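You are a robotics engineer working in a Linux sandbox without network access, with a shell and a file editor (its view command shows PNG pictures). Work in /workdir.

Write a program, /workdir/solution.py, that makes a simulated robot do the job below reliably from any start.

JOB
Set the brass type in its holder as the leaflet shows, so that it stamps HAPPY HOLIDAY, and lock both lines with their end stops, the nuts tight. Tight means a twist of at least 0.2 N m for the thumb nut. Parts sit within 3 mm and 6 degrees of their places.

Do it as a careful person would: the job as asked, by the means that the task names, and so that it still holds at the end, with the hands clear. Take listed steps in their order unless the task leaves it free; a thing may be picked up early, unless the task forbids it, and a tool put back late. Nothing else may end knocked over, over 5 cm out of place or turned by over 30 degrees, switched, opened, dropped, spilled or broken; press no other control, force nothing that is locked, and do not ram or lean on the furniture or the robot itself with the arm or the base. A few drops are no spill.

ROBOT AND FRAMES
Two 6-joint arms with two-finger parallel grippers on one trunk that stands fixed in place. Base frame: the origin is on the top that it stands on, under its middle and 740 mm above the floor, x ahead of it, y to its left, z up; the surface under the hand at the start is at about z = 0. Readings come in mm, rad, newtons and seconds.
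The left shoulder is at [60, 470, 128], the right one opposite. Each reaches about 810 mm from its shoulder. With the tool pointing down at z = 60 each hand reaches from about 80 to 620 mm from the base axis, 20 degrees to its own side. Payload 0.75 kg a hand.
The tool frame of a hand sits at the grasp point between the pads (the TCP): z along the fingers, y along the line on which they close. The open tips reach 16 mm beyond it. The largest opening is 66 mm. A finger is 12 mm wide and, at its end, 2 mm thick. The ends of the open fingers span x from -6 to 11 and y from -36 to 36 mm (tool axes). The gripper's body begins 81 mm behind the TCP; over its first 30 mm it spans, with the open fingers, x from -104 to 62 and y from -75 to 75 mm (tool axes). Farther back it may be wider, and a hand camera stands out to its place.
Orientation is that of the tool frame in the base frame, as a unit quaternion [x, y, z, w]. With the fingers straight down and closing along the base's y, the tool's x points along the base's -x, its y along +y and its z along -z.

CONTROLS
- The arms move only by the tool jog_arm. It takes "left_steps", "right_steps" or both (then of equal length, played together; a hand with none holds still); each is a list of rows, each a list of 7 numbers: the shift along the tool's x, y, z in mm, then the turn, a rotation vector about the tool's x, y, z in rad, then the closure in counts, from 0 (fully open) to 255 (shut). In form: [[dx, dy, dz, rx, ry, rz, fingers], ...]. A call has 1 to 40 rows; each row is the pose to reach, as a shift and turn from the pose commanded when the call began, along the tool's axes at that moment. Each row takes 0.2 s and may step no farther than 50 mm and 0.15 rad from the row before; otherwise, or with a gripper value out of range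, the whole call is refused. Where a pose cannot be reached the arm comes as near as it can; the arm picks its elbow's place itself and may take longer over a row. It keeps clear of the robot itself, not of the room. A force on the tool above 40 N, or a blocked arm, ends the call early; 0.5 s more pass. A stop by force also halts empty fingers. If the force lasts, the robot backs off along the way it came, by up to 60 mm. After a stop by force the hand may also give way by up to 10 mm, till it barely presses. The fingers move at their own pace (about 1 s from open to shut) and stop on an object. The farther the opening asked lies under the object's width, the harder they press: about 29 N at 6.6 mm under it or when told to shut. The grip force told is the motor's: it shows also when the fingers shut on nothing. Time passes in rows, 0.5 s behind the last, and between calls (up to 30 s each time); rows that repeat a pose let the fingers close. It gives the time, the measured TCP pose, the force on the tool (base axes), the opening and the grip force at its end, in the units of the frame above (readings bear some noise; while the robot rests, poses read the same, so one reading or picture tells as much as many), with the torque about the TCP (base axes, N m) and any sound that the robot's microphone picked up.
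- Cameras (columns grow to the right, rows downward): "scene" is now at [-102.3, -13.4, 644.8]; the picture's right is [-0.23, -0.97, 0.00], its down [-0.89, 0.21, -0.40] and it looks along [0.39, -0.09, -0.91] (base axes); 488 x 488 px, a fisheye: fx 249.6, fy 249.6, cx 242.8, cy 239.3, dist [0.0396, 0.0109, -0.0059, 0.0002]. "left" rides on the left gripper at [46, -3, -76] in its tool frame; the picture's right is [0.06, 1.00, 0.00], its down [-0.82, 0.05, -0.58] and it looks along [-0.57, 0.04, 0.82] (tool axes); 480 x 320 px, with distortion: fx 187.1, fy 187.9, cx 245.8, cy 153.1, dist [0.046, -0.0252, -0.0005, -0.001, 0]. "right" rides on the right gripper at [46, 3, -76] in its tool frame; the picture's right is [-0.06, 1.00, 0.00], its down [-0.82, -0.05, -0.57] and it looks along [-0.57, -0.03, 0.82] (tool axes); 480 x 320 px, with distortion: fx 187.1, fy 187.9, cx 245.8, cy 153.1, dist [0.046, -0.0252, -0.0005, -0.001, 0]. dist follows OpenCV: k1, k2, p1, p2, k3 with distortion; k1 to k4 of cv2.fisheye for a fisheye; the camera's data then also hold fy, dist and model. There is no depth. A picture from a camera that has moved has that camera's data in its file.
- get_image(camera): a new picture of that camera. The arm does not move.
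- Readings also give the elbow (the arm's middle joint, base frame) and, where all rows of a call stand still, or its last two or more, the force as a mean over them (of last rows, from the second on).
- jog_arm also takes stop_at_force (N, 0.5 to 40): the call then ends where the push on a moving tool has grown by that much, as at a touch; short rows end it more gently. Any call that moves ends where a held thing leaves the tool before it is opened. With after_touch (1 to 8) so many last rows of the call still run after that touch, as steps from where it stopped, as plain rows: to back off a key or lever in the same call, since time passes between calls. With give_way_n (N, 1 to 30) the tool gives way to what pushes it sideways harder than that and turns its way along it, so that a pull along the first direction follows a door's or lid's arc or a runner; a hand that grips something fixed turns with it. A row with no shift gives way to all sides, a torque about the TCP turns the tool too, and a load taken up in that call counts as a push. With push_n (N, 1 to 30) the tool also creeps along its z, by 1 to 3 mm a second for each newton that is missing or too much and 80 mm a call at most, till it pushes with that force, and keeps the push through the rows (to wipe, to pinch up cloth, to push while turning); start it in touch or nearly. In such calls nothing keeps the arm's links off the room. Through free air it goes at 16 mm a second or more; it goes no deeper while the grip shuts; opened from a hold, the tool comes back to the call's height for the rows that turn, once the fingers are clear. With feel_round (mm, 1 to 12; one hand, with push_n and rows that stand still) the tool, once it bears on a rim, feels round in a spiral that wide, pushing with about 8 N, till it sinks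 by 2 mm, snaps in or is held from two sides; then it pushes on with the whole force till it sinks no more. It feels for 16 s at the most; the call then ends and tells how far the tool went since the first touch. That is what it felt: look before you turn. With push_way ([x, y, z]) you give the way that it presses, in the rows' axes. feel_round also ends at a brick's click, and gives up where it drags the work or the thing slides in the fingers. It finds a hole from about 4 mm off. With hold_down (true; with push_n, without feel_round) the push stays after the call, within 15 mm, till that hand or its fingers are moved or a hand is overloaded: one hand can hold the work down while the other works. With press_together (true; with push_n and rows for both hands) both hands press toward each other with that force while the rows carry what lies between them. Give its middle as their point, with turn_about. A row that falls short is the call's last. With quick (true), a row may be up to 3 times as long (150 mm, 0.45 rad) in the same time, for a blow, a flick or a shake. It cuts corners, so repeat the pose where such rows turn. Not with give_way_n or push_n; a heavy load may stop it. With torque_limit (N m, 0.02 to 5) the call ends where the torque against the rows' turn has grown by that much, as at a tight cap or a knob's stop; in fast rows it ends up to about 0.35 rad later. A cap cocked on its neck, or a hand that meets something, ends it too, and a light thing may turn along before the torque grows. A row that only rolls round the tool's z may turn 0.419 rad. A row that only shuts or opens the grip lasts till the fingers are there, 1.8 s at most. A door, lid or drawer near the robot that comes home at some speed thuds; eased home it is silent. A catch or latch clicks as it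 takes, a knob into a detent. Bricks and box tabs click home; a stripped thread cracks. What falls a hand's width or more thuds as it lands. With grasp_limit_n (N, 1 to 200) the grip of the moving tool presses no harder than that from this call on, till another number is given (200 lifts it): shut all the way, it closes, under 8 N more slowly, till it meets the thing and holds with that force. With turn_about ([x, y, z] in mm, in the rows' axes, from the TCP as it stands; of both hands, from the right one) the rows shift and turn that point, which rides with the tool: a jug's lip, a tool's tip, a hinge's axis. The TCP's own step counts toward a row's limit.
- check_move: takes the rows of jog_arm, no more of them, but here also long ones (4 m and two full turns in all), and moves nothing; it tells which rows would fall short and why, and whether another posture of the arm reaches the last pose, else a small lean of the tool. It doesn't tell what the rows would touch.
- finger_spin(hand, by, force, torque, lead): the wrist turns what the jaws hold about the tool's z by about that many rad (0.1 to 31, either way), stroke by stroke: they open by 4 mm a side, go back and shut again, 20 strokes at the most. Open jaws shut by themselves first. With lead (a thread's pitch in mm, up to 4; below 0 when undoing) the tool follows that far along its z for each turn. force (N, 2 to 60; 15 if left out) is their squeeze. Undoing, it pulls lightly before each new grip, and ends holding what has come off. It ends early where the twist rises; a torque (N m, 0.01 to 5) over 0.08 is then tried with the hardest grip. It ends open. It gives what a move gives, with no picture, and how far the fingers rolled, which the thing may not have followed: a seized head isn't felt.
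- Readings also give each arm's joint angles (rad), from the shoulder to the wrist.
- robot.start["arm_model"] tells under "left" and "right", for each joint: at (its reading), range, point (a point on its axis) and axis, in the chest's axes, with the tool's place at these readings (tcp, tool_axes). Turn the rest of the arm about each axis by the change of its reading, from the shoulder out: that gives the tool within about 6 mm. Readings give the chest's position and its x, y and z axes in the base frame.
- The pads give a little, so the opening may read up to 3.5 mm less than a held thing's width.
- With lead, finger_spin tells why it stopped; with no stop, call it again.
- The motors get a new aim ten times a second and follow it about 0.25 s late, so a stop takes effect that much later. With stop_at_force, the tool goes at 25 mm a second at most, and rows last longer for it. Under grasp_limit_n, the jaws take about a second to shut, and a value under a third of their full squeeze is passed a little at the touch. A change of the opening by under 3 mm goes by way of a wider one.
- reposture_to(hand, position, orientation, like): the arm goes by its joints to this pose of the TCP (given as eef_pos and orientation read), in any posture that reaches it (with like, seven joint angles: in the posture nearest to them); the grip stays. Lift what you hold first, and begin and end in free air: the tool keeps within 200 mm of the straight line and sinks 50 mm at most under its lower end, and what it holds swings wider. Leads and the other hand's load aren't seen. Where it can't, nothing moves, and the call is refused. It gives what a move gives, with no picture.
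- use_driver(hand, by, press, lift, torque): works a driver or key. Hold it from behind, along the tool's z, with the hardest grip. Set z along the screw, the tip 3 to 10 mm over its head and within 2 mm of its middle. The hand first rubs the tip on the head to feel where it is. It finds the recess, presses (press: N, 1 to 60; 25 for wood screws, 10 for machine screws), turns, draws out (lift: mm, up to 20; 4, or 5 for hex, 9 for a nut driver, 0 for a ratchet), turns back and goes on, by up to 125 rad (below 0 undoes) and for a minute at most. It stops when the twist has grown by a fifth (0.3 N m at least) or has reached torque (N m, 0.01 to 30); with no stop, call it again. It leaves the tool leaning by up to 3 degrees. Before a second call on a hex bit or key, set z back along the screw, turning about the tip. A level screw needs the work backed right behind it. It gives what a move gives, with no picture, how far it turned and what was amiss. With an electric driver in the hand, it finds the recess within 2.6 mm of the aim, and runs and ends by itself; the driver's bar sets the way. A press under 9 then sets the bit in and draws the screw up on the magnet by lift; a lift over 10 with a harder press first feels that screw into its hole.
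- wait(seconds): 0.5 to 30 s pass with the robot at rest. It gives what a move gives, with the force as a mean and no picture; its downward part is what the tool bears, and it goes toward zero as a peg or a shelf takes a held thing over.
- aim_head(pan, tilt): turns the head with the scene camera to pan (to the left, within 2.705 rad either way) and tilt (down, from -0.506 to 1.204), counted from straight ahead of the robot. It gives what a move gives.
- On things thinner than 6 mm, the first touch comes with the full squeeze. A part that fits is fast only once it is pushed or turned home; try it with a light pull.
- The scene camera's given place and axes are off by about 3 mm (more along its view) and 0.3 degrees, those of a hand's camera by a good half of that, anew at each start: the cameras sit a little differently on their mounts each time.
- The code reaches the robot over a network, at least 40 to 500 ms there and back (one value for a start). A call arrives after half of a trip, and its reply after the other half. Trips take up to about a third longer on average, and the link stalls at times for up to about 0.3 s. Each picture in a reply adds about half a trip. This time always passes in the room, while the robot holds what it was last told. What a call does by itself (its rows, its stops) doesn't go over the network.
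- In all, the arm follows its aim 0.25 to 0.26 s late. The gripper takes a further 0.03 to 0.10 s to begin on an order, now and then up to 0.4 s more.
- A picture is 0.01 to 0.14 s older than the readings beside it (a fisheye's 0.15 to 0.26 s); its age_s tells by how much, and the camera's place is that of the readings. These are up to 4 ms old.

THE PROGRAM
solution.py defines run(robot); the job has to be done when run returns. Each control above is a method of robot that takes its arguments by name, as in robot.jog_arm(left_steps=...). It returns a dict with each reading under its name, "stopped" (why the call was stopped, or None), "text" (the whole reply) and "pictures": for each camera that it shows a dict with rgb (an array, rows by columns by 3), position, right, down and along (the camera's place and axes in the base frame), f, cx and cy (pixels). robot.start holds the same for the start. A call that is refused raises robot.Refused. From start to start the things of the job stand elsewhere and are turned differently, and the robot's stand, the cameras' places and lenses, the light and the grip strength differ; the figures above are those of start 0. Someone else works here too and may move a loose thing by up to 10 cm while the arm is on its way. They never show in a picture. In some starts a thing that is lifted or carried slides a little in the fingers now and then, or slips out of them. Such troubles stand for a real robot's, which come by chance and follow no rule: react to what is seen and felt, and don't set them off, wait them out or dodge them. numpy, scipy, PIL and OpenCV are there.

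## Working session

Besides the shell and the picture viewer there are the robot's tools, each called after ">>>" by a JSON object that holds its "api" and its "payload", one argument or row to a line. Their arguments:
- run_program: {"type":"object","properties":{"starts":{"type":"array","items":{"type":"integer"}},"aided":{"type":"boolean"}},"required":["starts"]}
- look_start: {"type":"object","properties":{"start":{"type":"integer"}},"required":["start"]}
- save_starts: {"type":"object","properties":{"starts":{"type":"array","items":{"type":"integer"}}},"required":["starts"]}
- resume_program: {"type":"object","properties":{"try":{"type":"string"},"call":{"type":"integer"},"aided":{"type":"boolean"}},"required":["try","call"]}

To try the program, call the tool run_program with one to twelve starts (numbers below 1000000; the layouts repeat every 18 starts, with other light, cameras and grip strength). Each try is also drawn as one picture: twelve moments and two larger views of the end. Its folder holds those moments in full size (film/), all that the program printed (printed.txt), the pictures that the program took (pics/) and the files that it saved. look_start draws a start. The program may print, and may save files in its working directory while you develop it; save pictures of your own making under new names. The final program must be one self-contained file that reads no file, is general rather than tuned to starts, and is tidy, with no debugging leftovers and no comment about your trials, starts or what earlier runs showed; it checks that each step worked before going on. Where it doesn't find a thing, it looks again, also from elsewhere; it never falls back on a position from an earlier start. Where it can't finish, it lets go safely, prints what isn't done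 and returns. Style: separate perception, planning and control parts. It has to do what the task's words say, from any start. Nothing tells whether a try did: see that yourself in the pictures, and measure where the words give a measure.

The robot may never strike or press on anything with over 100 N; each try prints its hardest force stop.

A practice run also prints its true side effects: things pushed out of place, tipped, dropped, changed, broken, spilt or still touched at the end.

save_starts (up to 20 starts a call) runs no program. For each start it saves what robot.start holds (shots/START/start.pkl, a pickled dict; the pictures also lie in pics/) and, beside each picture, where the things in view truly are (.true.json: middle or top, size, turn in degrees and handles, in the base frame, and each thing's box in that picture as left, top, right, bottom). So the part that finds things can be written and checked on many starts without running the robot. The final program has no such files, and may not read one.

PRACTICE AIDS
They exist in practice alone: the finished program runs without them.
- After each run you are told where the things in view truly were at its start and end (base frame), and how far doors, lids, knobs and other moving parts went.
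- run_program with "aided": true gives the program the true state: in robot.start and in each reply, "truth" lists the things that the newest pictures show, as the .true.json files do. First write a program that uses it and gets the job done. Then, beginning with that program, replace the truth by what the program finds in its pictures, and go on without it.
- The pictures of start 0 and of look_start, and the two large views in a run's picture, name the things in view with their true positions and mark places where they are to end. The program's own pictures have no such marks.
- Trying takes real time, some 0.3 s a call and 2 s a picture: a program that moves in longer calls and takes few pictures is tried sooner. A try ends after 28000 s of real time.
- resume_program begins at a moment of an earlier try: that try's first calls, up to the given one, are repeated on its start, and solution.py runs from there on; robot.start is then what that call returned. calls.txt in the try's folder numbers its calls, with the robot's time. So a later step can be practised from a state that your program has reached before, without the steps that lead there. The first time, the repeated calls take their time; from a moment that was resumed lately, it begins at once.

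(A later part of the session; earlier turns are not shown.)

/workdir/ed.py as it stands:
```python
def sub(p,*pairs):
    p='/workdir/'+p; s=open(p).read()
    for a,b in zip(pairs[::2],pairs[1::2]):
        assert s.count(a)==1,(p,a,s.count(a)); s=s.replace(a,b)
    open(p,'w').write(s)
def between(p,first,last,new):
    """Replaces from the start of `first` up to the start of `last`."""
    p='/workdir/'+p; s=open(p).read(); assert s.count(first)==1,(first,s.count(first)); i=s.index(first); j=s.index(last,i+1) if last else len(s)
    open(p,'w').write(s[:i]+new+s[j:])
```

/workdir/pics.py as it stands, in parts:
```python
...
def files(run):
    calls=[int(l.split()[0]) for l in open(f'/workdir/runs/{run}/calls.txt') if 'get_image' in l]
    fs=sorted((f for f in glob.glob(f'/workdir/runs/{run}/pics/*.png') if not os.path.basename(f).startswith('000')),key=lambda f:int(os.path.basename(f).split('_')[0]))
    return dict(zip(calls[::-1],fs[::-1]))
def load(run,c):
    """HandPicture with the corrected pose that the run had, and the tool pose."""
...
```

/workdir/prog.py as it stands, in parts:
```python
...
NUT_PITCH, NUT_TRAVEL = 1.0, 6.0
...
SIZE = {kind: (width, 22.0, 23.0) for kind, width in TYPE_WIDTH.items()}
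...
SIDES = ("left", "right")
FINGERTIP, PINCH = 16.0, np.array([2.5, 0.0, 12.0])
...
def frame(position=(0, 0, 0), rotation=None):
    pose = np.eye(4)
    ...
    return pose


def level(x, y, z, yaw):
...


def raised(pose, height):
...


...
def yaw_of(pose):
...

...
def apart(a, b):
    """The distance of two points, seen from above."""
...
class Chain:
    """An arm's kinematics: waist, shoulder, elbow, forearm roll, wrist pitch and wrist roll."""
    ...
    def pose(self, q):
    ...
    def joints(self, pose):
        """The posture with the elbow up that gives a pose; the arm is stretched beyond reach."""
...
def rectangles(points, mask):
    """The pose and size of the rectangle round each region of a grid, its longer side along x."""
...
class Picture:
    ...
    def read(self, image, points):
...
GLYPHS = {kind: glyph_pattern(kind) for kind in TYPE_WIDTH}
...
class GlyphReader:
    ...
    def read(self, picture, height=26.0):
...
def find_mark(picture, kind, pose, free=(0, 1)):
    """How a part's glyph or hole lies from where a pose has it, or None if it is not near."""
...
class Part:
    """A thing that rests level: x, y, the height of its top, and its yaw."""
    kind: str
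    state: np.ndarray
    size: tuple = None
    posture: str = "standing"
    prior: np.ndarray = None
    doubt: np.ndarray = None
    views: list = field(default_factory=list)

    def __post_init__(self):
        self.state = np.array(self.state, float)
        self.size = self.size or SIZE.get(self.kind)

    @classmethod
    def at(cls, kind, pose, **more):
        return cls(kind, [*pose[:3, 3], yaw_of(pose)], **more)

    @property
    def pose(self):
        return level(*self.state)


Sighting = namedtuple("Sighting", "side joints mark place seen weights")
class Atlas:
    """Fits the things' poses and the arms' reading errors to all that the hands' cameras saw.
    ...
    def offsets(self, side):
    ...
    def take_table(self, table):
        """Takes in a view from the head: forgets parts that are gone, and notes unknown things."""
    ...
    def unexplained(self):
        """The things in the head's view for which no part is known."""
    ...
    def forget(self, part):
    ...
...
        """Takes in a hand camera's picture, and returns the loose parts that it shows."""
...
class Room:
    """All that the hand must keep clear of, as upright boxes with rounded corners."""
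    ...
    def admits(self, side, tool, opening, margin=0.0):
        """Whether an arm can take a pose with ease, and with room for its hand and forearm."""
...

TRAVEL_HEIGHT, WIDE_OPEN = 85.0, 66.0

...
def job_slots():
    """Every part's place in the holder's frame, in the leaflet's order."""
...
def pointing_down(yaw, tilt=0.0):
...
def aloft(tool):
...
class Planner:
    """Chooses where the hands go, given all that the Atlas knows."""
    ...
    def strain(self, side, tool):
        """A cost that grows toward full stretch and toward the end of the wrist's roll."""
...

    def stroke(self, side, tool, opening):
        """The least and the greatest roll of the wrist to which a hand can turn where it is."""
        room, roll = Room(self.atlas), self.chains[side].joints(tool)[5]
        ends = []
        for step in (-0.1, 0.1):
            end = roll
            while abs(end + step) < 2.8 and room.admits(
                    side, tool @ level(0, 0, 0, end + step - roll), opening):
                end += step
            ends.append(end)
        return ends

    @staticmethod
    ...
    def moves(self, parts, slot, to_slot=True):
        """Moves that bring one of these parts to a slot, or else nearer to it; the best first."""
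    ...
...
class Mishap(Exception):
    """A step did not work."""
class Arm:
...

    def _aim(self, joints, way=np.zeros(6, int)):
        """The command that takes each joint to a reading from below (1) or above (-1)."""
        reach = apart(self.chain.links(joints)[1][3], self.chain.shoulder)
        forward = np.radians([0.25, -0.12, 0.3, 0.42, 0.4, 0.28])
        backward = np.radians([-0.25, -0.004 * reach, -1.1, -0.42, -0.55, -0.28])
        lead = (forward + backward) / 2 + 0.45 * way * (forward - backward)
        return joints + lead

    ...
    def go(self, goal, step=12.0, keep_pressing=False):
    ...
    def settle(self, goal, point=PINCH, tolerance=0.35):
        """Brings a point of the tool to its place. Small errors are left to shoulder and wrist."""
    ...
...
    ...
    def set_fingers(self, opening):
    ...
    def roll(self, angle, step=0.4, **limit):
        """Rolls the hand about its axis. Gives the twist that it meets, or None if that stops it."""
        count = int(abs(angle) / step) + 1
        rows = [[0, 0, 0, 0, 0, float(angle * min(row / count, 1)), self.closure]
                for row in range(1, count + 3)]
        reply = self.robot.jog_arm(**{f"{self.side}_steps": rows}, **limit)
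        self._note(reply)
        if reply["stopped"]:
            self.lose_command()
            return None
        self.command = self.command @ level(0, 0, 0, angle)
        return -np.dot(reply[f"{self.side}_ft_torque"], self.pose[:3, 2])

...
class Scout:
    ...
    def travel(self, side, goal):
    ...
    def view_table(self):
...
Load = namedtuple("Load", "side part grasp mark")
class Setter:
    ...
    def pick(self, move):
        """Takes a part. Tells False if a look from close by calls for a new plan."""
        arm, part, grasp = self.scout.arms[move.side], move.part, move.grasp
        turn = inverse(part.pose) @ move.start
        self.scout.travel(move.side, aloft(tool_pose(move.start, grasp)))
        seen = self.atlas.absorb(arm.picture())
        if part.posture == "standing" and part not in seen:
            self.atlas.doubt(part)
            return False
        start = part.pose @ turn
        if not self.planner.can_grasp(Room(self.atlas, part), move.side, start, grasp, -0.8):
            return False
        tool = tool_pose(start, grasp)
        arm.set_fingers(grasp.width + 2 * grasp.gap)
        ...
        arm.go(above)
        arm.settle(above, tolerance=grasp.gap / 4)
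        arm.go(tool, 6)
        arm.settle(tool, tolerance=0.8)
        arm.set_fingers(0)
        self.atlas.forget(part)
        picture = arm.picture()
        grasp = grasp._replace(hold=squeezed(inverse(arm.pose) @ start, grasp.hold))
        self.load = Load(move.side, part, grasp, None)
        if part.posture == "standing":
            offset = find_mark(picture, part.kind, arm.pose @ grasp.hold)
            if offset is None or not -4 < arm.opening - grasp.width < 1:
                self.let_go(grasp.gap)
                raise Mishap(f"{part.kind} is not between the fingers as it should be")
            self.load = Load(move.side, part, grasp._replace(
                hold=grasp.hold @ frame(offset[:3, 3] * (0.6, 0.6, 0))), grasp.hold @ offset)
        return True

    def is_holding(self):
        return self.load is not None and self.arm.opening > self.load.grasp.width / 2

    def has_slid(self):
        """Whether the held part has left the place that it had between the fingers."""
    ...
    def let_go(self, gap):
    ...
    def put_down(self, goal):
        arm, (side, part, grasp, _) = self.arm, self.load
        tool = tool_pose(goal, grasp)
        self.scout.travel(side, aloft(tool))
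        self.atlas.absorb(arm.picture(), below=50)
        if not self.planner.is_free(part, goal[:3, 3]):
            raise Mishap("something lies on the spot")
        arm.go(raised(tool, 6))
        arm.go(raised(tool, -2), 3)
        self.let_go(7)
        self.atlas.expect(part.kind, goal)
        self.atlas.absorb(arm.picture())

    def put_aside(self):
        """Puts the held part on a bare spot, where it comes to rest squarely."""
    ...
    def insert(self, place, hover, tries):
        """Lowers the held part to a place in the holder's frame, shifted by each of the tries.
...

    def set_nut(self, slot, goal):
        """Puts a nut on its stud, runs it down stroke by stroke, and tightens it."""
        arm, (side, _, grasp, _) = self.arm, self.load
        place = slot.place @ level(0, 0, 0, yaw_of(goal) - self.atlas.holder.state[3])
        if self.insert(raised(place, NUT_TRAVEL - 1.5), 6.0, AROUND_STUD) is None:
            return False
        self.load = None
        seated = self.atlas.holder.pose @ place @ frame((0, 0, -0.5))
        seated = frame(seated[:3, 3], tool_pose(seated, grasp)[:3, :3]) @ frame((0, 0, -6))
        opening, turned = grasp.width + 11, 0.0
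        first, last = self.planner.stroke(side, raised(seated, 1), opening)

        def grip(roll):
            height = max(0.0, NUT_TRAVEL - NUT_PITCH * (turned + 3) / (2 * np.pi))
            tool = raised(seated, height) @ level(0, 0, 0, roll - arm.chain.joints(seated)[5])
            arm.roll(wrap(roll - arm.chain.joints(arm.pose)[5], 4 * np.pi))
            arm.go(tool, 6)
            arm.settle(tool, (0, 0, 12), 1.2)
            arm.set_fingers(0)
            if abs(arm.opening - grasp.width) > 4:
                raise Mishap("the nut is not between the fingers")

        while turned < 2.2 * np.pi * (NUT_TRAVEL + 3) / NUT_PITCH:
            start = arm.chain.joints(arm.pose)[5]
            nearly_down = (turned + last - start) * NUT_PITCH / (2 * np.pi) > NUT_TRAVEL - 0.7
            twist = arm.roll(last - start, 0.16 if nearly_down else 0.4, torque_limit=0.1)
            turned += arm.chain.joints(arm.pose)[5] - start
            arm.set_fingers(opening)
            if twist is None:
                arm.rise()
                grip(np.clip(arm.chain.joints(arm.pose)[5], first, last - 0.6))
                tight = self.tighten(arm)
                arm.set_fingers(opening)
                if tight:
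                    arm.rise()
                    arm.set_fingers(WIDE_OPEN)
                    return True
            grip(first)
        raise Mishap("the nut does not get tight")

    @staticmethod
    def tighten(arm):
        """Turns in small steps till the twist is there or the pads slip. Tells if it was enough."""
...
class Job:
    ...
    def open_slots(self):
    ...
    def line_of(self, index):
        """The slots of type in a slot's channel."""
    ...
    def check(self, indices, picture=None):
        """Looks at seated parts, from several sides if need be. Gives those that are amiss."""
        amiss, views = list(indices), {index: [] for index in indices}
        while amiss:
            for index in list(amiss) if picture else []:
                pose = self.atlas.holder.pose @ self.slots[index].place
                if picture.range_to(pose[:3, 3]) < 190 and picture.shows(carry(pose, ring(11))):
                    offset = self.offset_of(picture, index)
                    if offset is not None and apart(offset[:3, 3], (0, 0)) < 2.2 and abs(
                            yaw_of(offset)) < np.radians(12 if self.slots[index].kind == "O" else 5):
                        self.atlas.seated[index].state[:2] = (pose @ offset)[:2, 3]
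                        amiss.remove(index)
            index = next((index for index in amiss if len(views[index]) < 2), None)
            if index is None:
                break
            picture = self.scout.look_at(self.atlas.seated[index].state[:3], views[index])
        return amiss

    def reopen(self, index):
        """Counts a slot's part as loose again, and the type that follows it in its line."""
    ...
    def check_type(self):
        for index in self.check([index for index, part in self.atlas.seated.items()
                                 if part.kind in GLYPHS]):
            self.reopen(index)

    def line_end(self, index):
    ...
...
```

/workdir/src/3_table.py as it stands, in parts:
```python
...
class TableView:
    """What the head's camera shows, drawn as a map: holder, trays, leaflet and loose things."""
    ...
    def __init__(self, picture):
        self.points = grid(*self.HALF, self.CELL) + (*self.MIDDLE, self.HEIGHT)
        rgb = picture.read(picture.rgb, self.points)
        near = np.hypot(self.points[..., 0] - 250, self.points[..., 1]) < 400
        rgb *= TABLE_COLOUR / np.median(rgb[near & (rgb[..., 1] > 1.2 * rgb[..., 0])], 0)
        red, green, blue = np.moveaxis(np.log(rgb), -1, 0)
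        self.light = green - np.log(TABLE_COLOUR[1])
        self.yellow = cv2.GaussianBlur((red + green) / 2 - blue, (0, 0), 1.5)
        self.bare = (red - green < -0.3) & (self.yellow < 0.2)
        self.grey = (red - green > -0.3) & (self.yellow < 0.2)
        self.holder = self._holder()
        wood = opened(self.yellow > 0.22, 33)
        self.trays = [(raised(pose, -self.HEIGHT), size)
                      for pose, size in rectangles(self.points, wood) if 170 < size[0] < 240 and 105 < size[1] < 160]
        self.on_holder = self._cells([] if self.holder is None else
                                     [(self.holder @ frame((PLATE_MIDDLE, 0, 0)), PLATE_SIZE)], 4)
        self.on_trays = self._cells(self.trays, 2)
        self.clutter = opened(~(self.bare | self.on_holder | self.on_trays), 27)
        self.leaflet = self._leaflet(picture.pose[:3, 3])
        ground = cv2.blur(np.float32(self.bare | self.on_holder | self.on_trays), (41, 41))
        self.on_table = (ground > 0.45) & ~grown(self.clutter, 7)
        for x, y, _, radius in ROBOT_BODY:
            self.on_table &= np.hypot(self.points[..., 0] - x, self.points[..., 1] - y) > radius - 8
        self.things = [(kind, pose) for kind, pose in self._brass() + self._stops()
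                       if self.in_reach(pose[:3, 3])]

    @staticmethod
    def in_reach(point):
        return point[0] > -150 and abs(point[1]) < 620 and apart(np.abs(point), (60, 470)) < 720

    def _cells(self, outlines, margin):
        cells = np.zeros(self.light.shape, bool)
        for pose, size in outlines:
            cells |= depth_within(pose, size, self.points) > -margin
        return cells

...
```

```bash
            step()
        return self.candidates(kind)

    def stray(self):
        """A loose part that lies on the holder, the farthest from the bar first, or None."""
        for hint in self.atlas.unexplained():
            if hint.kind == "block" and self.atlas.on_holder(hint.state):
                self.scout.examine(hint)
        strays = [part for part in self.atlas.parts if self.atlas.on_holder(part.state)]
        return min(strays, default=None,
                   key=lambda part: carry(inverse(self.atlas.holder.pose), part.state[:3])[0])

    # ----- doing

    def advance(self, index):
        """Makes one move toward filling a slot."""
        slot, stray = self.slots[index], self.stray()
        if stray and stray.kind != slot.kind:
            its_slot = next((self.slots[other] for other in self.open_slots()
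                             if self.slots[other].kind == stray.kind), slot)
            moves = self.planner.moves([stray], its_slot, to_slot=False)
        else:
            moves = self.planner.moves([stray] if stray else self.search(slot.kind), slot)
        moves = list(itertools.islice(moves, 1 + 3 * (self.failures[index] % 5)))
        if not moves:
            raise Mishap(f"no way to bring {slot.kind} to its place")
        move = moves[-1]
        if not self.setter.pick(move):
            self.failures[index] += 1
        elif not move.final:
            self.setter.put_down(move.goal)
        elif self.set_part(index, move):
            self.atlas.seated[index] = Part.at(slot.kind, self.atlas.holder.pose @ slot.place)
            picture = self.scout.arms[move.side].picture()
            self.atlas.absorb(picture)
            if self.check([index], picture):
                self.reopen(index)
                raise Mishap(f"{slot.kind} does not sit in its place")
        else:
            self.setter.put_aside()

    def set_part(self, index, move):
        slot = self.slots[index]
        if slot.kind == "nut":
            return self.setter.set_nut(slot, move.goal)
        if slot.kind == "stop":
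            return self.setter.set_stop(slot)
        return self.setter.set_type(slot, self.line_end(index))

    def free_hands(self):
        if self.setter.is_holding():
            self.setter.put_aside()
        self.setter.load = None
        for arm in self.scout.arms.values():
            if arm.closure == 255:
                arm.set_fingers(arm.opening + 10)
            arm.rise()
            arm.set_fingers(WIDE_OPEN)

    def start_afresh(self):
        self.free_hands()
        self.scout.view_table()
        for x in (-40, -135):
            self.scout.look_for_strays(carry(self.atlas.holder.pose, (x, 0, 25)))
        self.scout.look_at_hints()

    def prepare(self):
        for arm in self.scout.arms.values():
            arm.pin_command()
        self.scout.view_table()
        for side in SIDES:
            self.scout.calibrate(side)
        self.scout.look_at_hints()

    def work(self):
        mishaps, upset = 0, False
        while self.open_slots() and mishaps < self.MOST_MISHAPS:
            index = self.open_slots()[0]
            try:
                if upset:
                    self.start_afresh()
                    upset = self.lines_checked = False
                elif self.slots[index].kind == "stop" and not self.lines_checked:
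                    self.check_type()
                    self.lines_checked = self.open_slots()[0] == index
                elif self.tries[index] < self.MOST_TRIES:
                    self.tries[index] += 1
                    self.advance(index)
                else:
                    break
            except (Mishap, self.robot.Refused) as mishap:
                print(f"Setback: {mishap}")
                mishaps, upset = mishaps + 1, True
                self.failures[index] += 1

    def finish(self):
        self.free_hands()
        amiss = self.check([index for index in self.atlas.seated])
        for side in SIDES:
            self.scout.park(side)
        undone = [self.slots[index].kind for index in sorted(amiss + self.open_slots())]
        print("Not done: " + ", ".join(undone) if undone else "Both lines are set and locked.")


def run(robot):
    job = Job(robot)
    job.prepare()
    job.work()
    job.finish()
E
python3 - <<'E'
from ed import *
sub('src/7_job.py','Load = namedtuple','AROUND_STUD = ((0, 0), (0.9, 0), (-0.9, 0), (0, 0.9), (0, -0.9), (1.8, 0), (-1.8, 0))\n\nLoad = namedtuple')
sub('src/6_arm.py','    def relax(self):','''    def rise(self):
        """Goes straight up to where the hand may travel."""
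        if self.pose[2, 3] < TRAVEL_HEIGHT - 5:
            self.go(aloft(self.pose))
        if not self.command_known:
            self.pin_command()

    def relax(self):''')
sub('src/4_atlas.py','    def expect(self','''    def doubt(self, part):
        """A part was not seen where it should be; its place is worth another look."""
        if part in self.parts:
            self.forget(part)
            self.expect(part.kind, part.pose)

    def expect(self''','''    def absorb(self, picture):
        """Takes in a hand camera's picture, and returns the loose parts that it shows."""''','''    def absorb(self, picture, below=np.inf):
        """Takes in a hand camera's picture, and returns the loose parts that it shows."""''',
'''        glyphs = [match for match in self.reader.read(picture)
                  if not''','''        glyphs = [match for match in self.reader.read(picture) if match.pose[2, 3] < below
                  and not''')
between('src/5_plan.py','    def _spots','    def rests','''    def is_free(self, part, spot):
        """Whether a part has room on a spot, as far as other loose things go."""
        return all(apart(spot, other.state) > (part.size[0] + other.size[0]) / 2 + 22
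                   for other in self.atlas.parts + self.atlas.unexplained() if other is not part)

    def _spots(self, part, near):
        """Bare places of the table, the nearest to a point first, well spread."""
        chosen = []
        for spot in sorted(self.atlas.table.bare_spots(58 if part.kind == "stop" else 42),
                           key=lambda spot: apart(spot, near)):
            if all(apart(spot, other) > 50 for other in chosen) and self.is_free(part, spot):
                chosen.append(spot)
                if len(chosen) == 14:
                    break
        return chosen

    def hiding_places(self):
        """Points that cover the table as far as the arms reach, from the holder outward."""
        points = (grid(330, 550, 110) + (230, 0, 15)).reshape(-1, 3)
        middle = carry(self.atlas.holder.pose, (PLATE_MIDDLE, 0, 0))
        return sorted((point for point in points if not self.atlas.is_printed(frame(point))),
                      key=lambda point: apart(point, middle))

''')
E
cat > hooks.py <<'E'
def _adv(job, index):
    checkpoint(job, '%d %s' % (index, job.slots[index].kind))
wrapm(Job, 'advance', before=_adv)
wrapm(Job, 'start_afresh', before=lambda job: checkpoint(job, 'afresh'))
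wrapm(Job, 'finish', before=lambda job: checkpoint(job, 'finish'))
def _held(ok, c, s, m):
    if ok: T('  held opening', s.arm.opening, 'hold-plan', s.load.grasp.hold[:3, 3] - m.grasp.hold[:3, 3], d(s.load.grasp.hold[:3, :3] @ m.grasp.hold[:3, :3].T))
    else: T('  REPLAN')
wrapm(Setter, 'pick', before=lambda s, m: T('pick', m.side, m.part.kind, m.part.posture, ps(m.start), 'tilt', m.grasp.tilt, 'gap', m.grasp.gap, 'cost %.1f' % m.grasp.cost, 'final' if m.final else 'relay ' + ps(m.goal)), after=_held)
wrapm(Setter, 'put_aside', before=lambda s: T('ASIDE'))
wrapm(Setter, 'insert', after=lambda r, c, *a: T('  inserted', r))
wrapm(Setter, 'tighten', after=lambda r, c, *a: T('  tight', r)); Setter.tighten = staticmethod(Setter.tighten)
wrapm(Scout, 'examine', after=lambda r, c, s, h: T('EXAMINE', h.state, [(p.kind, p.state, np.round(p.size, 1)) for p in s.atlas.parts if p.posture != 'standing']))
wrapm(Scout, 'view_table', after=lambda r, c, s: T('TABLE parts', ''.join(p.kind[0] for p in s.atlas.parts), 'unexplained', [(h.kind, h.state[:2].round()) for h in s.atlas.unexplained()] if s.atlas.parts else len(s.atlas.hints)))
wrapm(Job, 'prepare', after=lambda r, c, s: T('SURVEY parts', ''.join(sorted(p.kind[0] for p in s.atlas.parts)), 'unexplained', [(h.kind, h.state[:2].round()) for h in s.atlas.unexplained()]))
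wrapm(Arm, 'settle', before=lambda a, goal, point=PINCH, tolerance=.35: (R.n, a.miss(goal, point)),
      after=lambda r, c, a, goal, point=PINCH, tolerance=.35: T('  settle', c[1], '->', a.miss(goal, point), d(goal[:3, :3] @ a.pose[:3, :3].T), 'n', R.n - c[0]))
wrapm(Arm, 'go', after=lambda r, c, a, goal, *x, **k: T('  go z %.1f miss(holder axes)' % goal[2, 3], a.miss(goal) @ a.atlas.holder.pose[:3, :3], d(goal[:3, :3] @ a.pose[:3, :3].T), 'F', R.last.get(a.side + '_contact_force'), 'op', a.opening) if goal[2, 3] < 84 else None)
wrapm(Arm, 'roll', after=lambda r, c, a, angle, *x, **k: T('  roll %.2f' % angle, r if r is None else '%.2f' % r, 'q6 %.2f' % a.joints[5], carry(inverse(a.atlas.holder.pose), carry(a.pose, (0, 0, 12))), 'op', a.opening))
def _pic(p, c, a):
    T('  picture', a.side, ps(a.pose))
    pickle.dump((p.side, p.opening, p.pose, p.joints, a.pose), open('pic_%d.pkl' % R.n, 'wb'))
wrapm(Arm, 'picture', after=_pic)
wrapm(Atlas, 'absorb', after=lambda r, c, A, p, **k: T('  seen', ''.join(q.kind if len(q.kind) == 1 else '(%s)' % q.kind for q in r), 'parts', len(A.parts), 'unexpl', len(A.unexplained()), 'words', A.words_seen(p.side), 'off', np.degrees(A.offsets(p.side)), A.errors[p.side][6:9], 'holder', A.holder.state[:2], '%.2f' % np.degrees(A.holder.state[3])))
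_fit = Pattern.fit
def _pfit(s, *a, **k):
    m = _fit(s, *a, **k); Pattern.last = m.score; return m
Pattern.fit = _pfit
wrapm(prog, 'find_mark', after=lambda m, c, pic, kind, *a: T('  mark', kind, '%.2f' % Pattern.last, None if m is None else (m[:2, 3], '%.1f' % np.degrees(yaw_of(m)))))
wrapm(prog, 'find_stop', after=lambda m, c, pic, pose, reach, on_steel=False: on_steel and T('  mark stop-set', '%.2f' % Pattern.last, None if m is None else ((inverse(pose) @ m.pose)[:2, 3], '%.1f' % np.degrees(yaw_of(inverse(pose) @ m.pose)))))
wrapm(prog, 'find_blocks', after=lambda r, c, *a: T('  blocks', [(ps(p), s) for p, s in r]))
wrapm(prog, 'find_side_glyph', after=lambda r, c, *a: T('  side glyph', r))
_mi = Mishap.__init__
def _mishap(s, *a):
    _mi(s, *a); T('MISHAP', *a)
Mishap.__init__ = _mishap
START = int(os.getcwd().split('start')[-1])
_plan = json.load(open('/workdir/plan.json')).get(str(START))
if _plan: wrapm(Job, 'work', before=lambda job: exec(_plan, globals(), dict(job=job)))
E
python3 - <<'E'
from ed import *
between('dev.py','def checkpoint','def install','''def _robots(job, robot):
    job.robot = job.scout.robot = robot
    for a in job.scout.arms.values(): a.robot = robot
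def checkpoint(job, tag):
    saved = job.robot; rd = job.atlas.reader; job.atlas.reader = None; _robots(job, None)
    tb = job.atlas.table
    if not hasattr(tb, 'file'):
        tb.file = os.path.abspath('table_%d.pkl' % R.n); pickle.dump(tb, open(tb.file, 'wb'))
    job.atlas.table = tb.file
    pickle.dump(job, open('ck_%d.pkl' % R.n, 'wb'))
    job.atlas.reader = rd; job.atlas.table = tb; _robots(job, saved)
    T('=== checkpoint', tag)
def restore(path, robot=None):
    job = pickle.load(open(path, 'rb')); job.atlas.reader = GlyphReader(); job.atlas.table = pickle.load(open(job.atlas.table, 'rb'))
    _robots(job, robot)
    return job
''')
sub('dev.py',"cfg.get('code', 'job.work()')","cfg.get('code', 'job.work(); job.finish()')")
E
python3 build.py; python3 -m pyflakes prog.py 2>&1 | head; awk 'length>100{print FILENAME": "FNR}' src/*.py; df -h /workdir | tail -1
```

```text
python3.13: No module named pyflakes
src/3_table.py: 24
src/6_arm.py: 133
src/7_job.py: 373
/dev/vda        252G  1.8G   80G   3% /
```

```bash
cd /workdir; python3 - <<'E'
from ed import *
sub('src/4_atlas.py','def absorb(self, picture, below=np.inf):','def absorb(self, picture):','''if match.pose[2, 3] < below
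                  and not''','''
                  if not''')
s=open('src/4_atlas.py').read().replace('self.reader.read(picture) \n','self.reader.read(picture)\n'); open('src/4_atlas.py','w').write(s)
sub('src/7_job.py','arm.picture(), below=50)','arm.picture())',
'''        self.load = Load(move.side, part, grasp, None)
        if part.posture == "standing":
            offset = find_mark(picture, part.kind, arm.pose @ grasp.hold)
            if offset is None or not -4 < arm.opening - grasp.width < 1:
                self.let_go(grasp.gap)
                raise Mishap(f"{part.kind} is not between the fingers as it should be")
            self.load = Load(move.side, part, grasp._replace(
                hold=grasp.hold @ frame(offset[:3, 3] * (0.6, 0.6, 0))), grasp.hold @ offset)
        return True
''','''        if part.posture == "standing":
            offset = find_mark(picture, part.kind, arm.pose @ grasp.hold)
            gripped = offset is not None and -4 < arm.opening - grasp.width < 1
        else:
            offset, gripped = np.eye(4), arm.opening > 6
            grasp = grasp._replace(width=arm.opening + 1)
        if not gripped:
            arm.set_fingers(move.grasp.width + 2 * grasp.gap)
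            raise Mishap(f"{part.kind} is not between the fingers as it should be")
        agreed = grasp.hold @ frame(0.6 * offset[:3, 3])
        self.load = Load(move.side, part, grasp._replace(hold=agreed), grasp.hold @ offset)
        return True
''')
between('src/7_job.py','    def set_nut(','    @staticmethod\n    def tighten','''    def set_nut(self, slot, goal):
        """Puts a nut on its stud and starts it on the thread."""
        arm, side = self.arm, self.load.side
        place = slot.place @ level(0, 0, 0, yaw_of(goal) - self.atlas.holder.state[3])
        if self.insert(raised(place, NUT_TRAVEL - 1.5), 6.0, AROUND_STUD) is None:
            return False
        self.load = None
        last = self.planner.stroke(side, self.planner.on_nut(side, slot))[1]
        arm.roll(last - arm.wrist_roll, torque_limit=0.1)
        self.screw_down(side, slot)
        return True

    def screw_down(self, side, slot):
        """Runs a nut down its stud, stroke by stroke, and tightens it."""
        arm, tool = self.scout.arms[side], self.planner.on_nut(side, slot)
        first, last = self.planner.stroke(side, tool)

        def grip(roll):
            arm.roll(roll - arm.wrist_roll)
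            turned = tool @ level(0, 0, 0, roll - arm.chain.joints(tool)[5])
            arm.go(turned, 6)
            arm.settle(turned, (0, 0, PINCH[2]), 1.2)
            arm.set_fingers(0)
            if abs(arm.opening - SIZE["nut"][0]) > 4:
                raise Mishap("the nut is not between the fingers")

        for _ in range(int(2 * np.pi * (NUT_TRAVEL + 4) / NUT_PITCH / max(last - first, 1))):
            arm.set_fingers(CLEAR_OF_NUT)
            if not arm.command_known:
                arm.rise()
                grip(np.clip(arm.wrist_roll, first, last - 0.6))
                tight = self.tighten(arm)
                arm.set_fingers(CLEAR_OF_NUT)
                if tight:
                    arm.rise()
                    return arm.set_fingers(WIDE_OPEN)
            grip(first)
            arm.roll(last - first, 0.24, torque_limit=0.1)
        raise Mishap("the nut does not get tight")

''')
sub('src/7_job.py','''        slot, stray = self.slots[index], self.stray()
        if stray and stray.kind != slot.kind:
''','''        slot, stray = self.slots[index], self.stray()
        place = self.atlas.holder.pose @ slot.place
        if stray and stray.kind == slot.kind == "nut" and apart(stray.state, place[:3, 3]) < 5:
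            self.atlas.forget(stray)
            side = min(SIDES, key=lambda side: self.planner.strain(
                side, self.planner.on_nut(side, slot)))
            self.scout.travel(side, aloft(self.planner.on_nut(side, slot)))
            self.setter.screw_down(side, slot)
            return self.confirm(index, side)
        if stray and stray.kind != slot.kind:
''','''            self.atlas.seated[index] = Part.at(slot.kind, self.atlas.holder.pose @ slot.place)
            picture = self.scout.arms[move.side].picture()
            self.atlas.absorb(picture)
            if self.check([index], picture):
                self.reopen(index)
                raise Mishap(f"{slot.kind} does not sit in its place")
        else:
            self.setter.put_aside()
''','''            self.confirm(index, move.side)
        else:
            self.setter.put_aside()

    def confirm(self, index, side):
        slot = self.slots[index]
        self.atlas.seated[index] = Part.at(slot.kind, self.atlas.holder.pose @ slot.place)
        picture = self.scout.arms[side].picture()
        self.atlas.absorb(picture)
        if self.check([index], picture):
            self.reopen(index)
            raise Mishap(f"{slot.kind} does not sit in its place")
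''','''        for index in self.check([index for index, part in self.atlas.seated.items()
                                 if part.kind in GLYPHS]):
            self.reopen(index)
''','''        """Checks the lines that have no stop yet."""
        unlocked = [self.line_of(index) for index in self.open_slots()
                    if self.slots[index].kind == "stop"]
        for index in self.check([index for index in sum(unlocked, [])
                                 if index in self.atlas.seated]):
            self.reopen(index)
''','''        self.scout.view_table()
        for x in''','''        self.scout.view_table()
        self.check_type()
        for x in''','''                    if offset is not None and apart(offset[:3, 3], (0, 0)) < 2.2 and abs(
                            yaw_of(offset)) < np.radians(12 if self.slots[index].kind == "O" else 5):
''','''                    most_turn = np.radians(12 if self.slots[index].kind == "O" else 5)
                    if (offset is not None and apart(offset[:3, 3], (0, 0)) < 2.2
                            and abs(yaw_of(offset)) < most_turn):
''')
sub('src/5_plan.py','TRAVEL_HEIGHT, WIDE_OPEN = 85.0, 66.0','TRAVEL_HEIGHT, WIDE_OPEN, CLEAR_OF_NUT = 85.0, 66.0, 37.0',
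'''    def stroke(self, side, tool, opening):
''','''    def on_nut(self, side, slot):
        """The tool's pose on a nut that is right down, with the wrist's roll at its middle."""
        top = (self.atlas.holder.pose @ slot.place)[:3, 3]
        tool = frame(top + (0, 0, FINGERTIP - SIZE["nut"][2] + 2), pointing_down(0))
        return tool @ level(0, 0, 0, -self.chains[side].joints(tool)[5])

    def stroke(self, side, tool):
''','''        room, roll = Room(self.atlas), self.chains[side].joints(tool)[5]
        ends = []
        for step in (-0.1, 0.1):
            end = roll
            while abs(end + step) < 2.8 and room.admits(
                    side, tool @ level(0, 0, 0, end + step - roll), opening):
                end += step
            ends.append(end)
        return ends
''','''        room, rolls = Room(self.atlas), np.linspace(-2.7, 2.7, 55)
        free = [room.admits(side, tool @ level(0, 0, 0, roll), CLEAR_OF_NUT) for roll in rolls]
        runs = [[roll for roll, _ in run] for is_free, run in
                itertools.groupby(zip(rolls, free), key=lambda pair: pair[1]) if is_free]
        longest = max(runs, key=len, default=[0.0])
        return longest[0], longest[-1]
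''')
sub('src/6_arm.py','''    def _aim(self''','''    @property
    def wrist_roll(self):
        return self.joints[5] + self.atlas.offsets(self.side)[5]

    def _aim(self''','''        """Rolls the hand about its axis. Gives the twist that it meets, or None if that stops it."""''','''        """Rolls the hand about its axis. Gives the twist that it meets, or None if stopped."""''')
sub('src/3_table.py','''                      for pose, size in rectangles(self.points, wood) if 170''','''                      for pose, size in rectangles(self.points, wood)
                      if 170''')
E
python3 build.py; awk 'length>100{print FILENAME": "FNR}' src/*.py; cat > t24.py <<'E'
# offline smoke test of the planner with a saved survey
import pickle,time,glob
from prog import *
import pics
np.set_printoptions(suppress=True,linewidth=170,precision=2)
run='010_start3'
st=pickle.load(open(f'runs/{run}/start.pkl','rb'))
A=Atlas({s:Chain(st,s) for s in SIDES}); P=Planner(A)
for c,f in sorted(pics.files(run).items()):
    if c>81: break
    p=pics.load(run,c)
    if 'scene' in f: A.take_table(TableView(p)); print(A.holder.state,len(A.hints),A.table.trays[0])
    else: A.absorb(p)
print(''.join(sorted(p.kind[0] for p in A.parts)),[(h.kind,h.state) for h in A.unexplained()])
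for i,slot in enumerate(job_slots()):
    t=time.time(); m=next(P.moves([p for p in A.parts if p.kind==slot.kind],slot),None)
    print(slot.kind,m and (m.side,m.final,m.grasp.tilt,m.grasp.gap),'%.1fs'%(time.time()-t))
    if slot.kind=='nut': print(P.stroke(m.side,P.on_nut(m.side,slot)))
    if m: A.forget(m.part); A.seated[i]=Part.at(slot.kind,A.holder.pose@slot.place)
for h,w in ((10,22),(22,10),(18,22)):
    b=Part('I',[250,-20,h,1.],(23.,w,h),'lying'); A.parts.append(b); m=next(P.moves([b],job_slots()[0]),None); print(m and (m.side,m.grasp.tilt,m.goal)); A.parts.remove(b)
print(len(P.hiding_places()))
E
python3 t24.py
```

```text
[317.86  20.86   0.    -1.58] 20 (array([[  0.03,  -1.  ,   0.  , 301.33],
       [  1.  ,   0.03,   0.  , 334.99],
       [  0.  ,   0.  ,   1.  ,   0.  ],
       [  0.  ,   0.  ,   0.  ,   1.  ]]), array([214.02, 135.58]))
**AADEHHILNOPPYYnnss []
* ('left', True, 0, 7) 0.2s
H ('left', True, 0, 7) 0.2s
A ('left', True, -24, 7) 0.3s
P ('left', True, 0, 7) 0.2s
P ('left', True, 0, 7) 0.1s
Y ('left', True, 0, 7) 0.3s
* ('left', True, -12, 7) 0.2s
H ('left', True, -24, 4) 0.2s
O ('right', True, 0, 7) 0.1s
L ('left', True, 0, 7) 0.2s
I ('right', False, 0, 7) 0.6s
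D ('left', True, 0, 7) 0.1s
A ('left', False, 12, 7) 0.3s
Y ('right', False, 0, 7) 0.4s
stop ('left', True, 0, 7) 0.6s
stop ('left', True, 0, 7) 0.4s
nut ('left', True, 0, 7) 0.6s
(np.float64(-2.7), np.float64(2.7))
nut ('left', True, 0, 7) 0.3s
(np.float64(-2.7), np.float64(2.7))
('left', 26, array([[ -0.18,   0.5 ,   0.85, 126.4 ],
       [ -0.1 ,  -0.87,   0.49, -76.3 ],
       [  0.98,   0.  ,   0.21,  14.33],
       [  0.  ,   0.  ,   0.  ,   1.  ]]))
('left', -24, array([[ -0.,   1.,   0., 120.],
       [ -1.,  -0.,   0., -80.],
       [  0.,   0.,   1.,  22.],
       [  0.,   0.,   0.,   1.]]))
('left', 26, array([[ -0.18,   0.5 ,   0.85, 133.18],
       [ -0.1 ,  -0.87,   0.49, -72.39],
       [  0.98,   0.  ,   0.21,  15.99],
       [  0.  ,   0.  ,   0.  ,   1.  ]]))
73
```

```bash
cd /workdir; rm -f resume.json; cp -r src src_bak1
```

```text
(no output)
```

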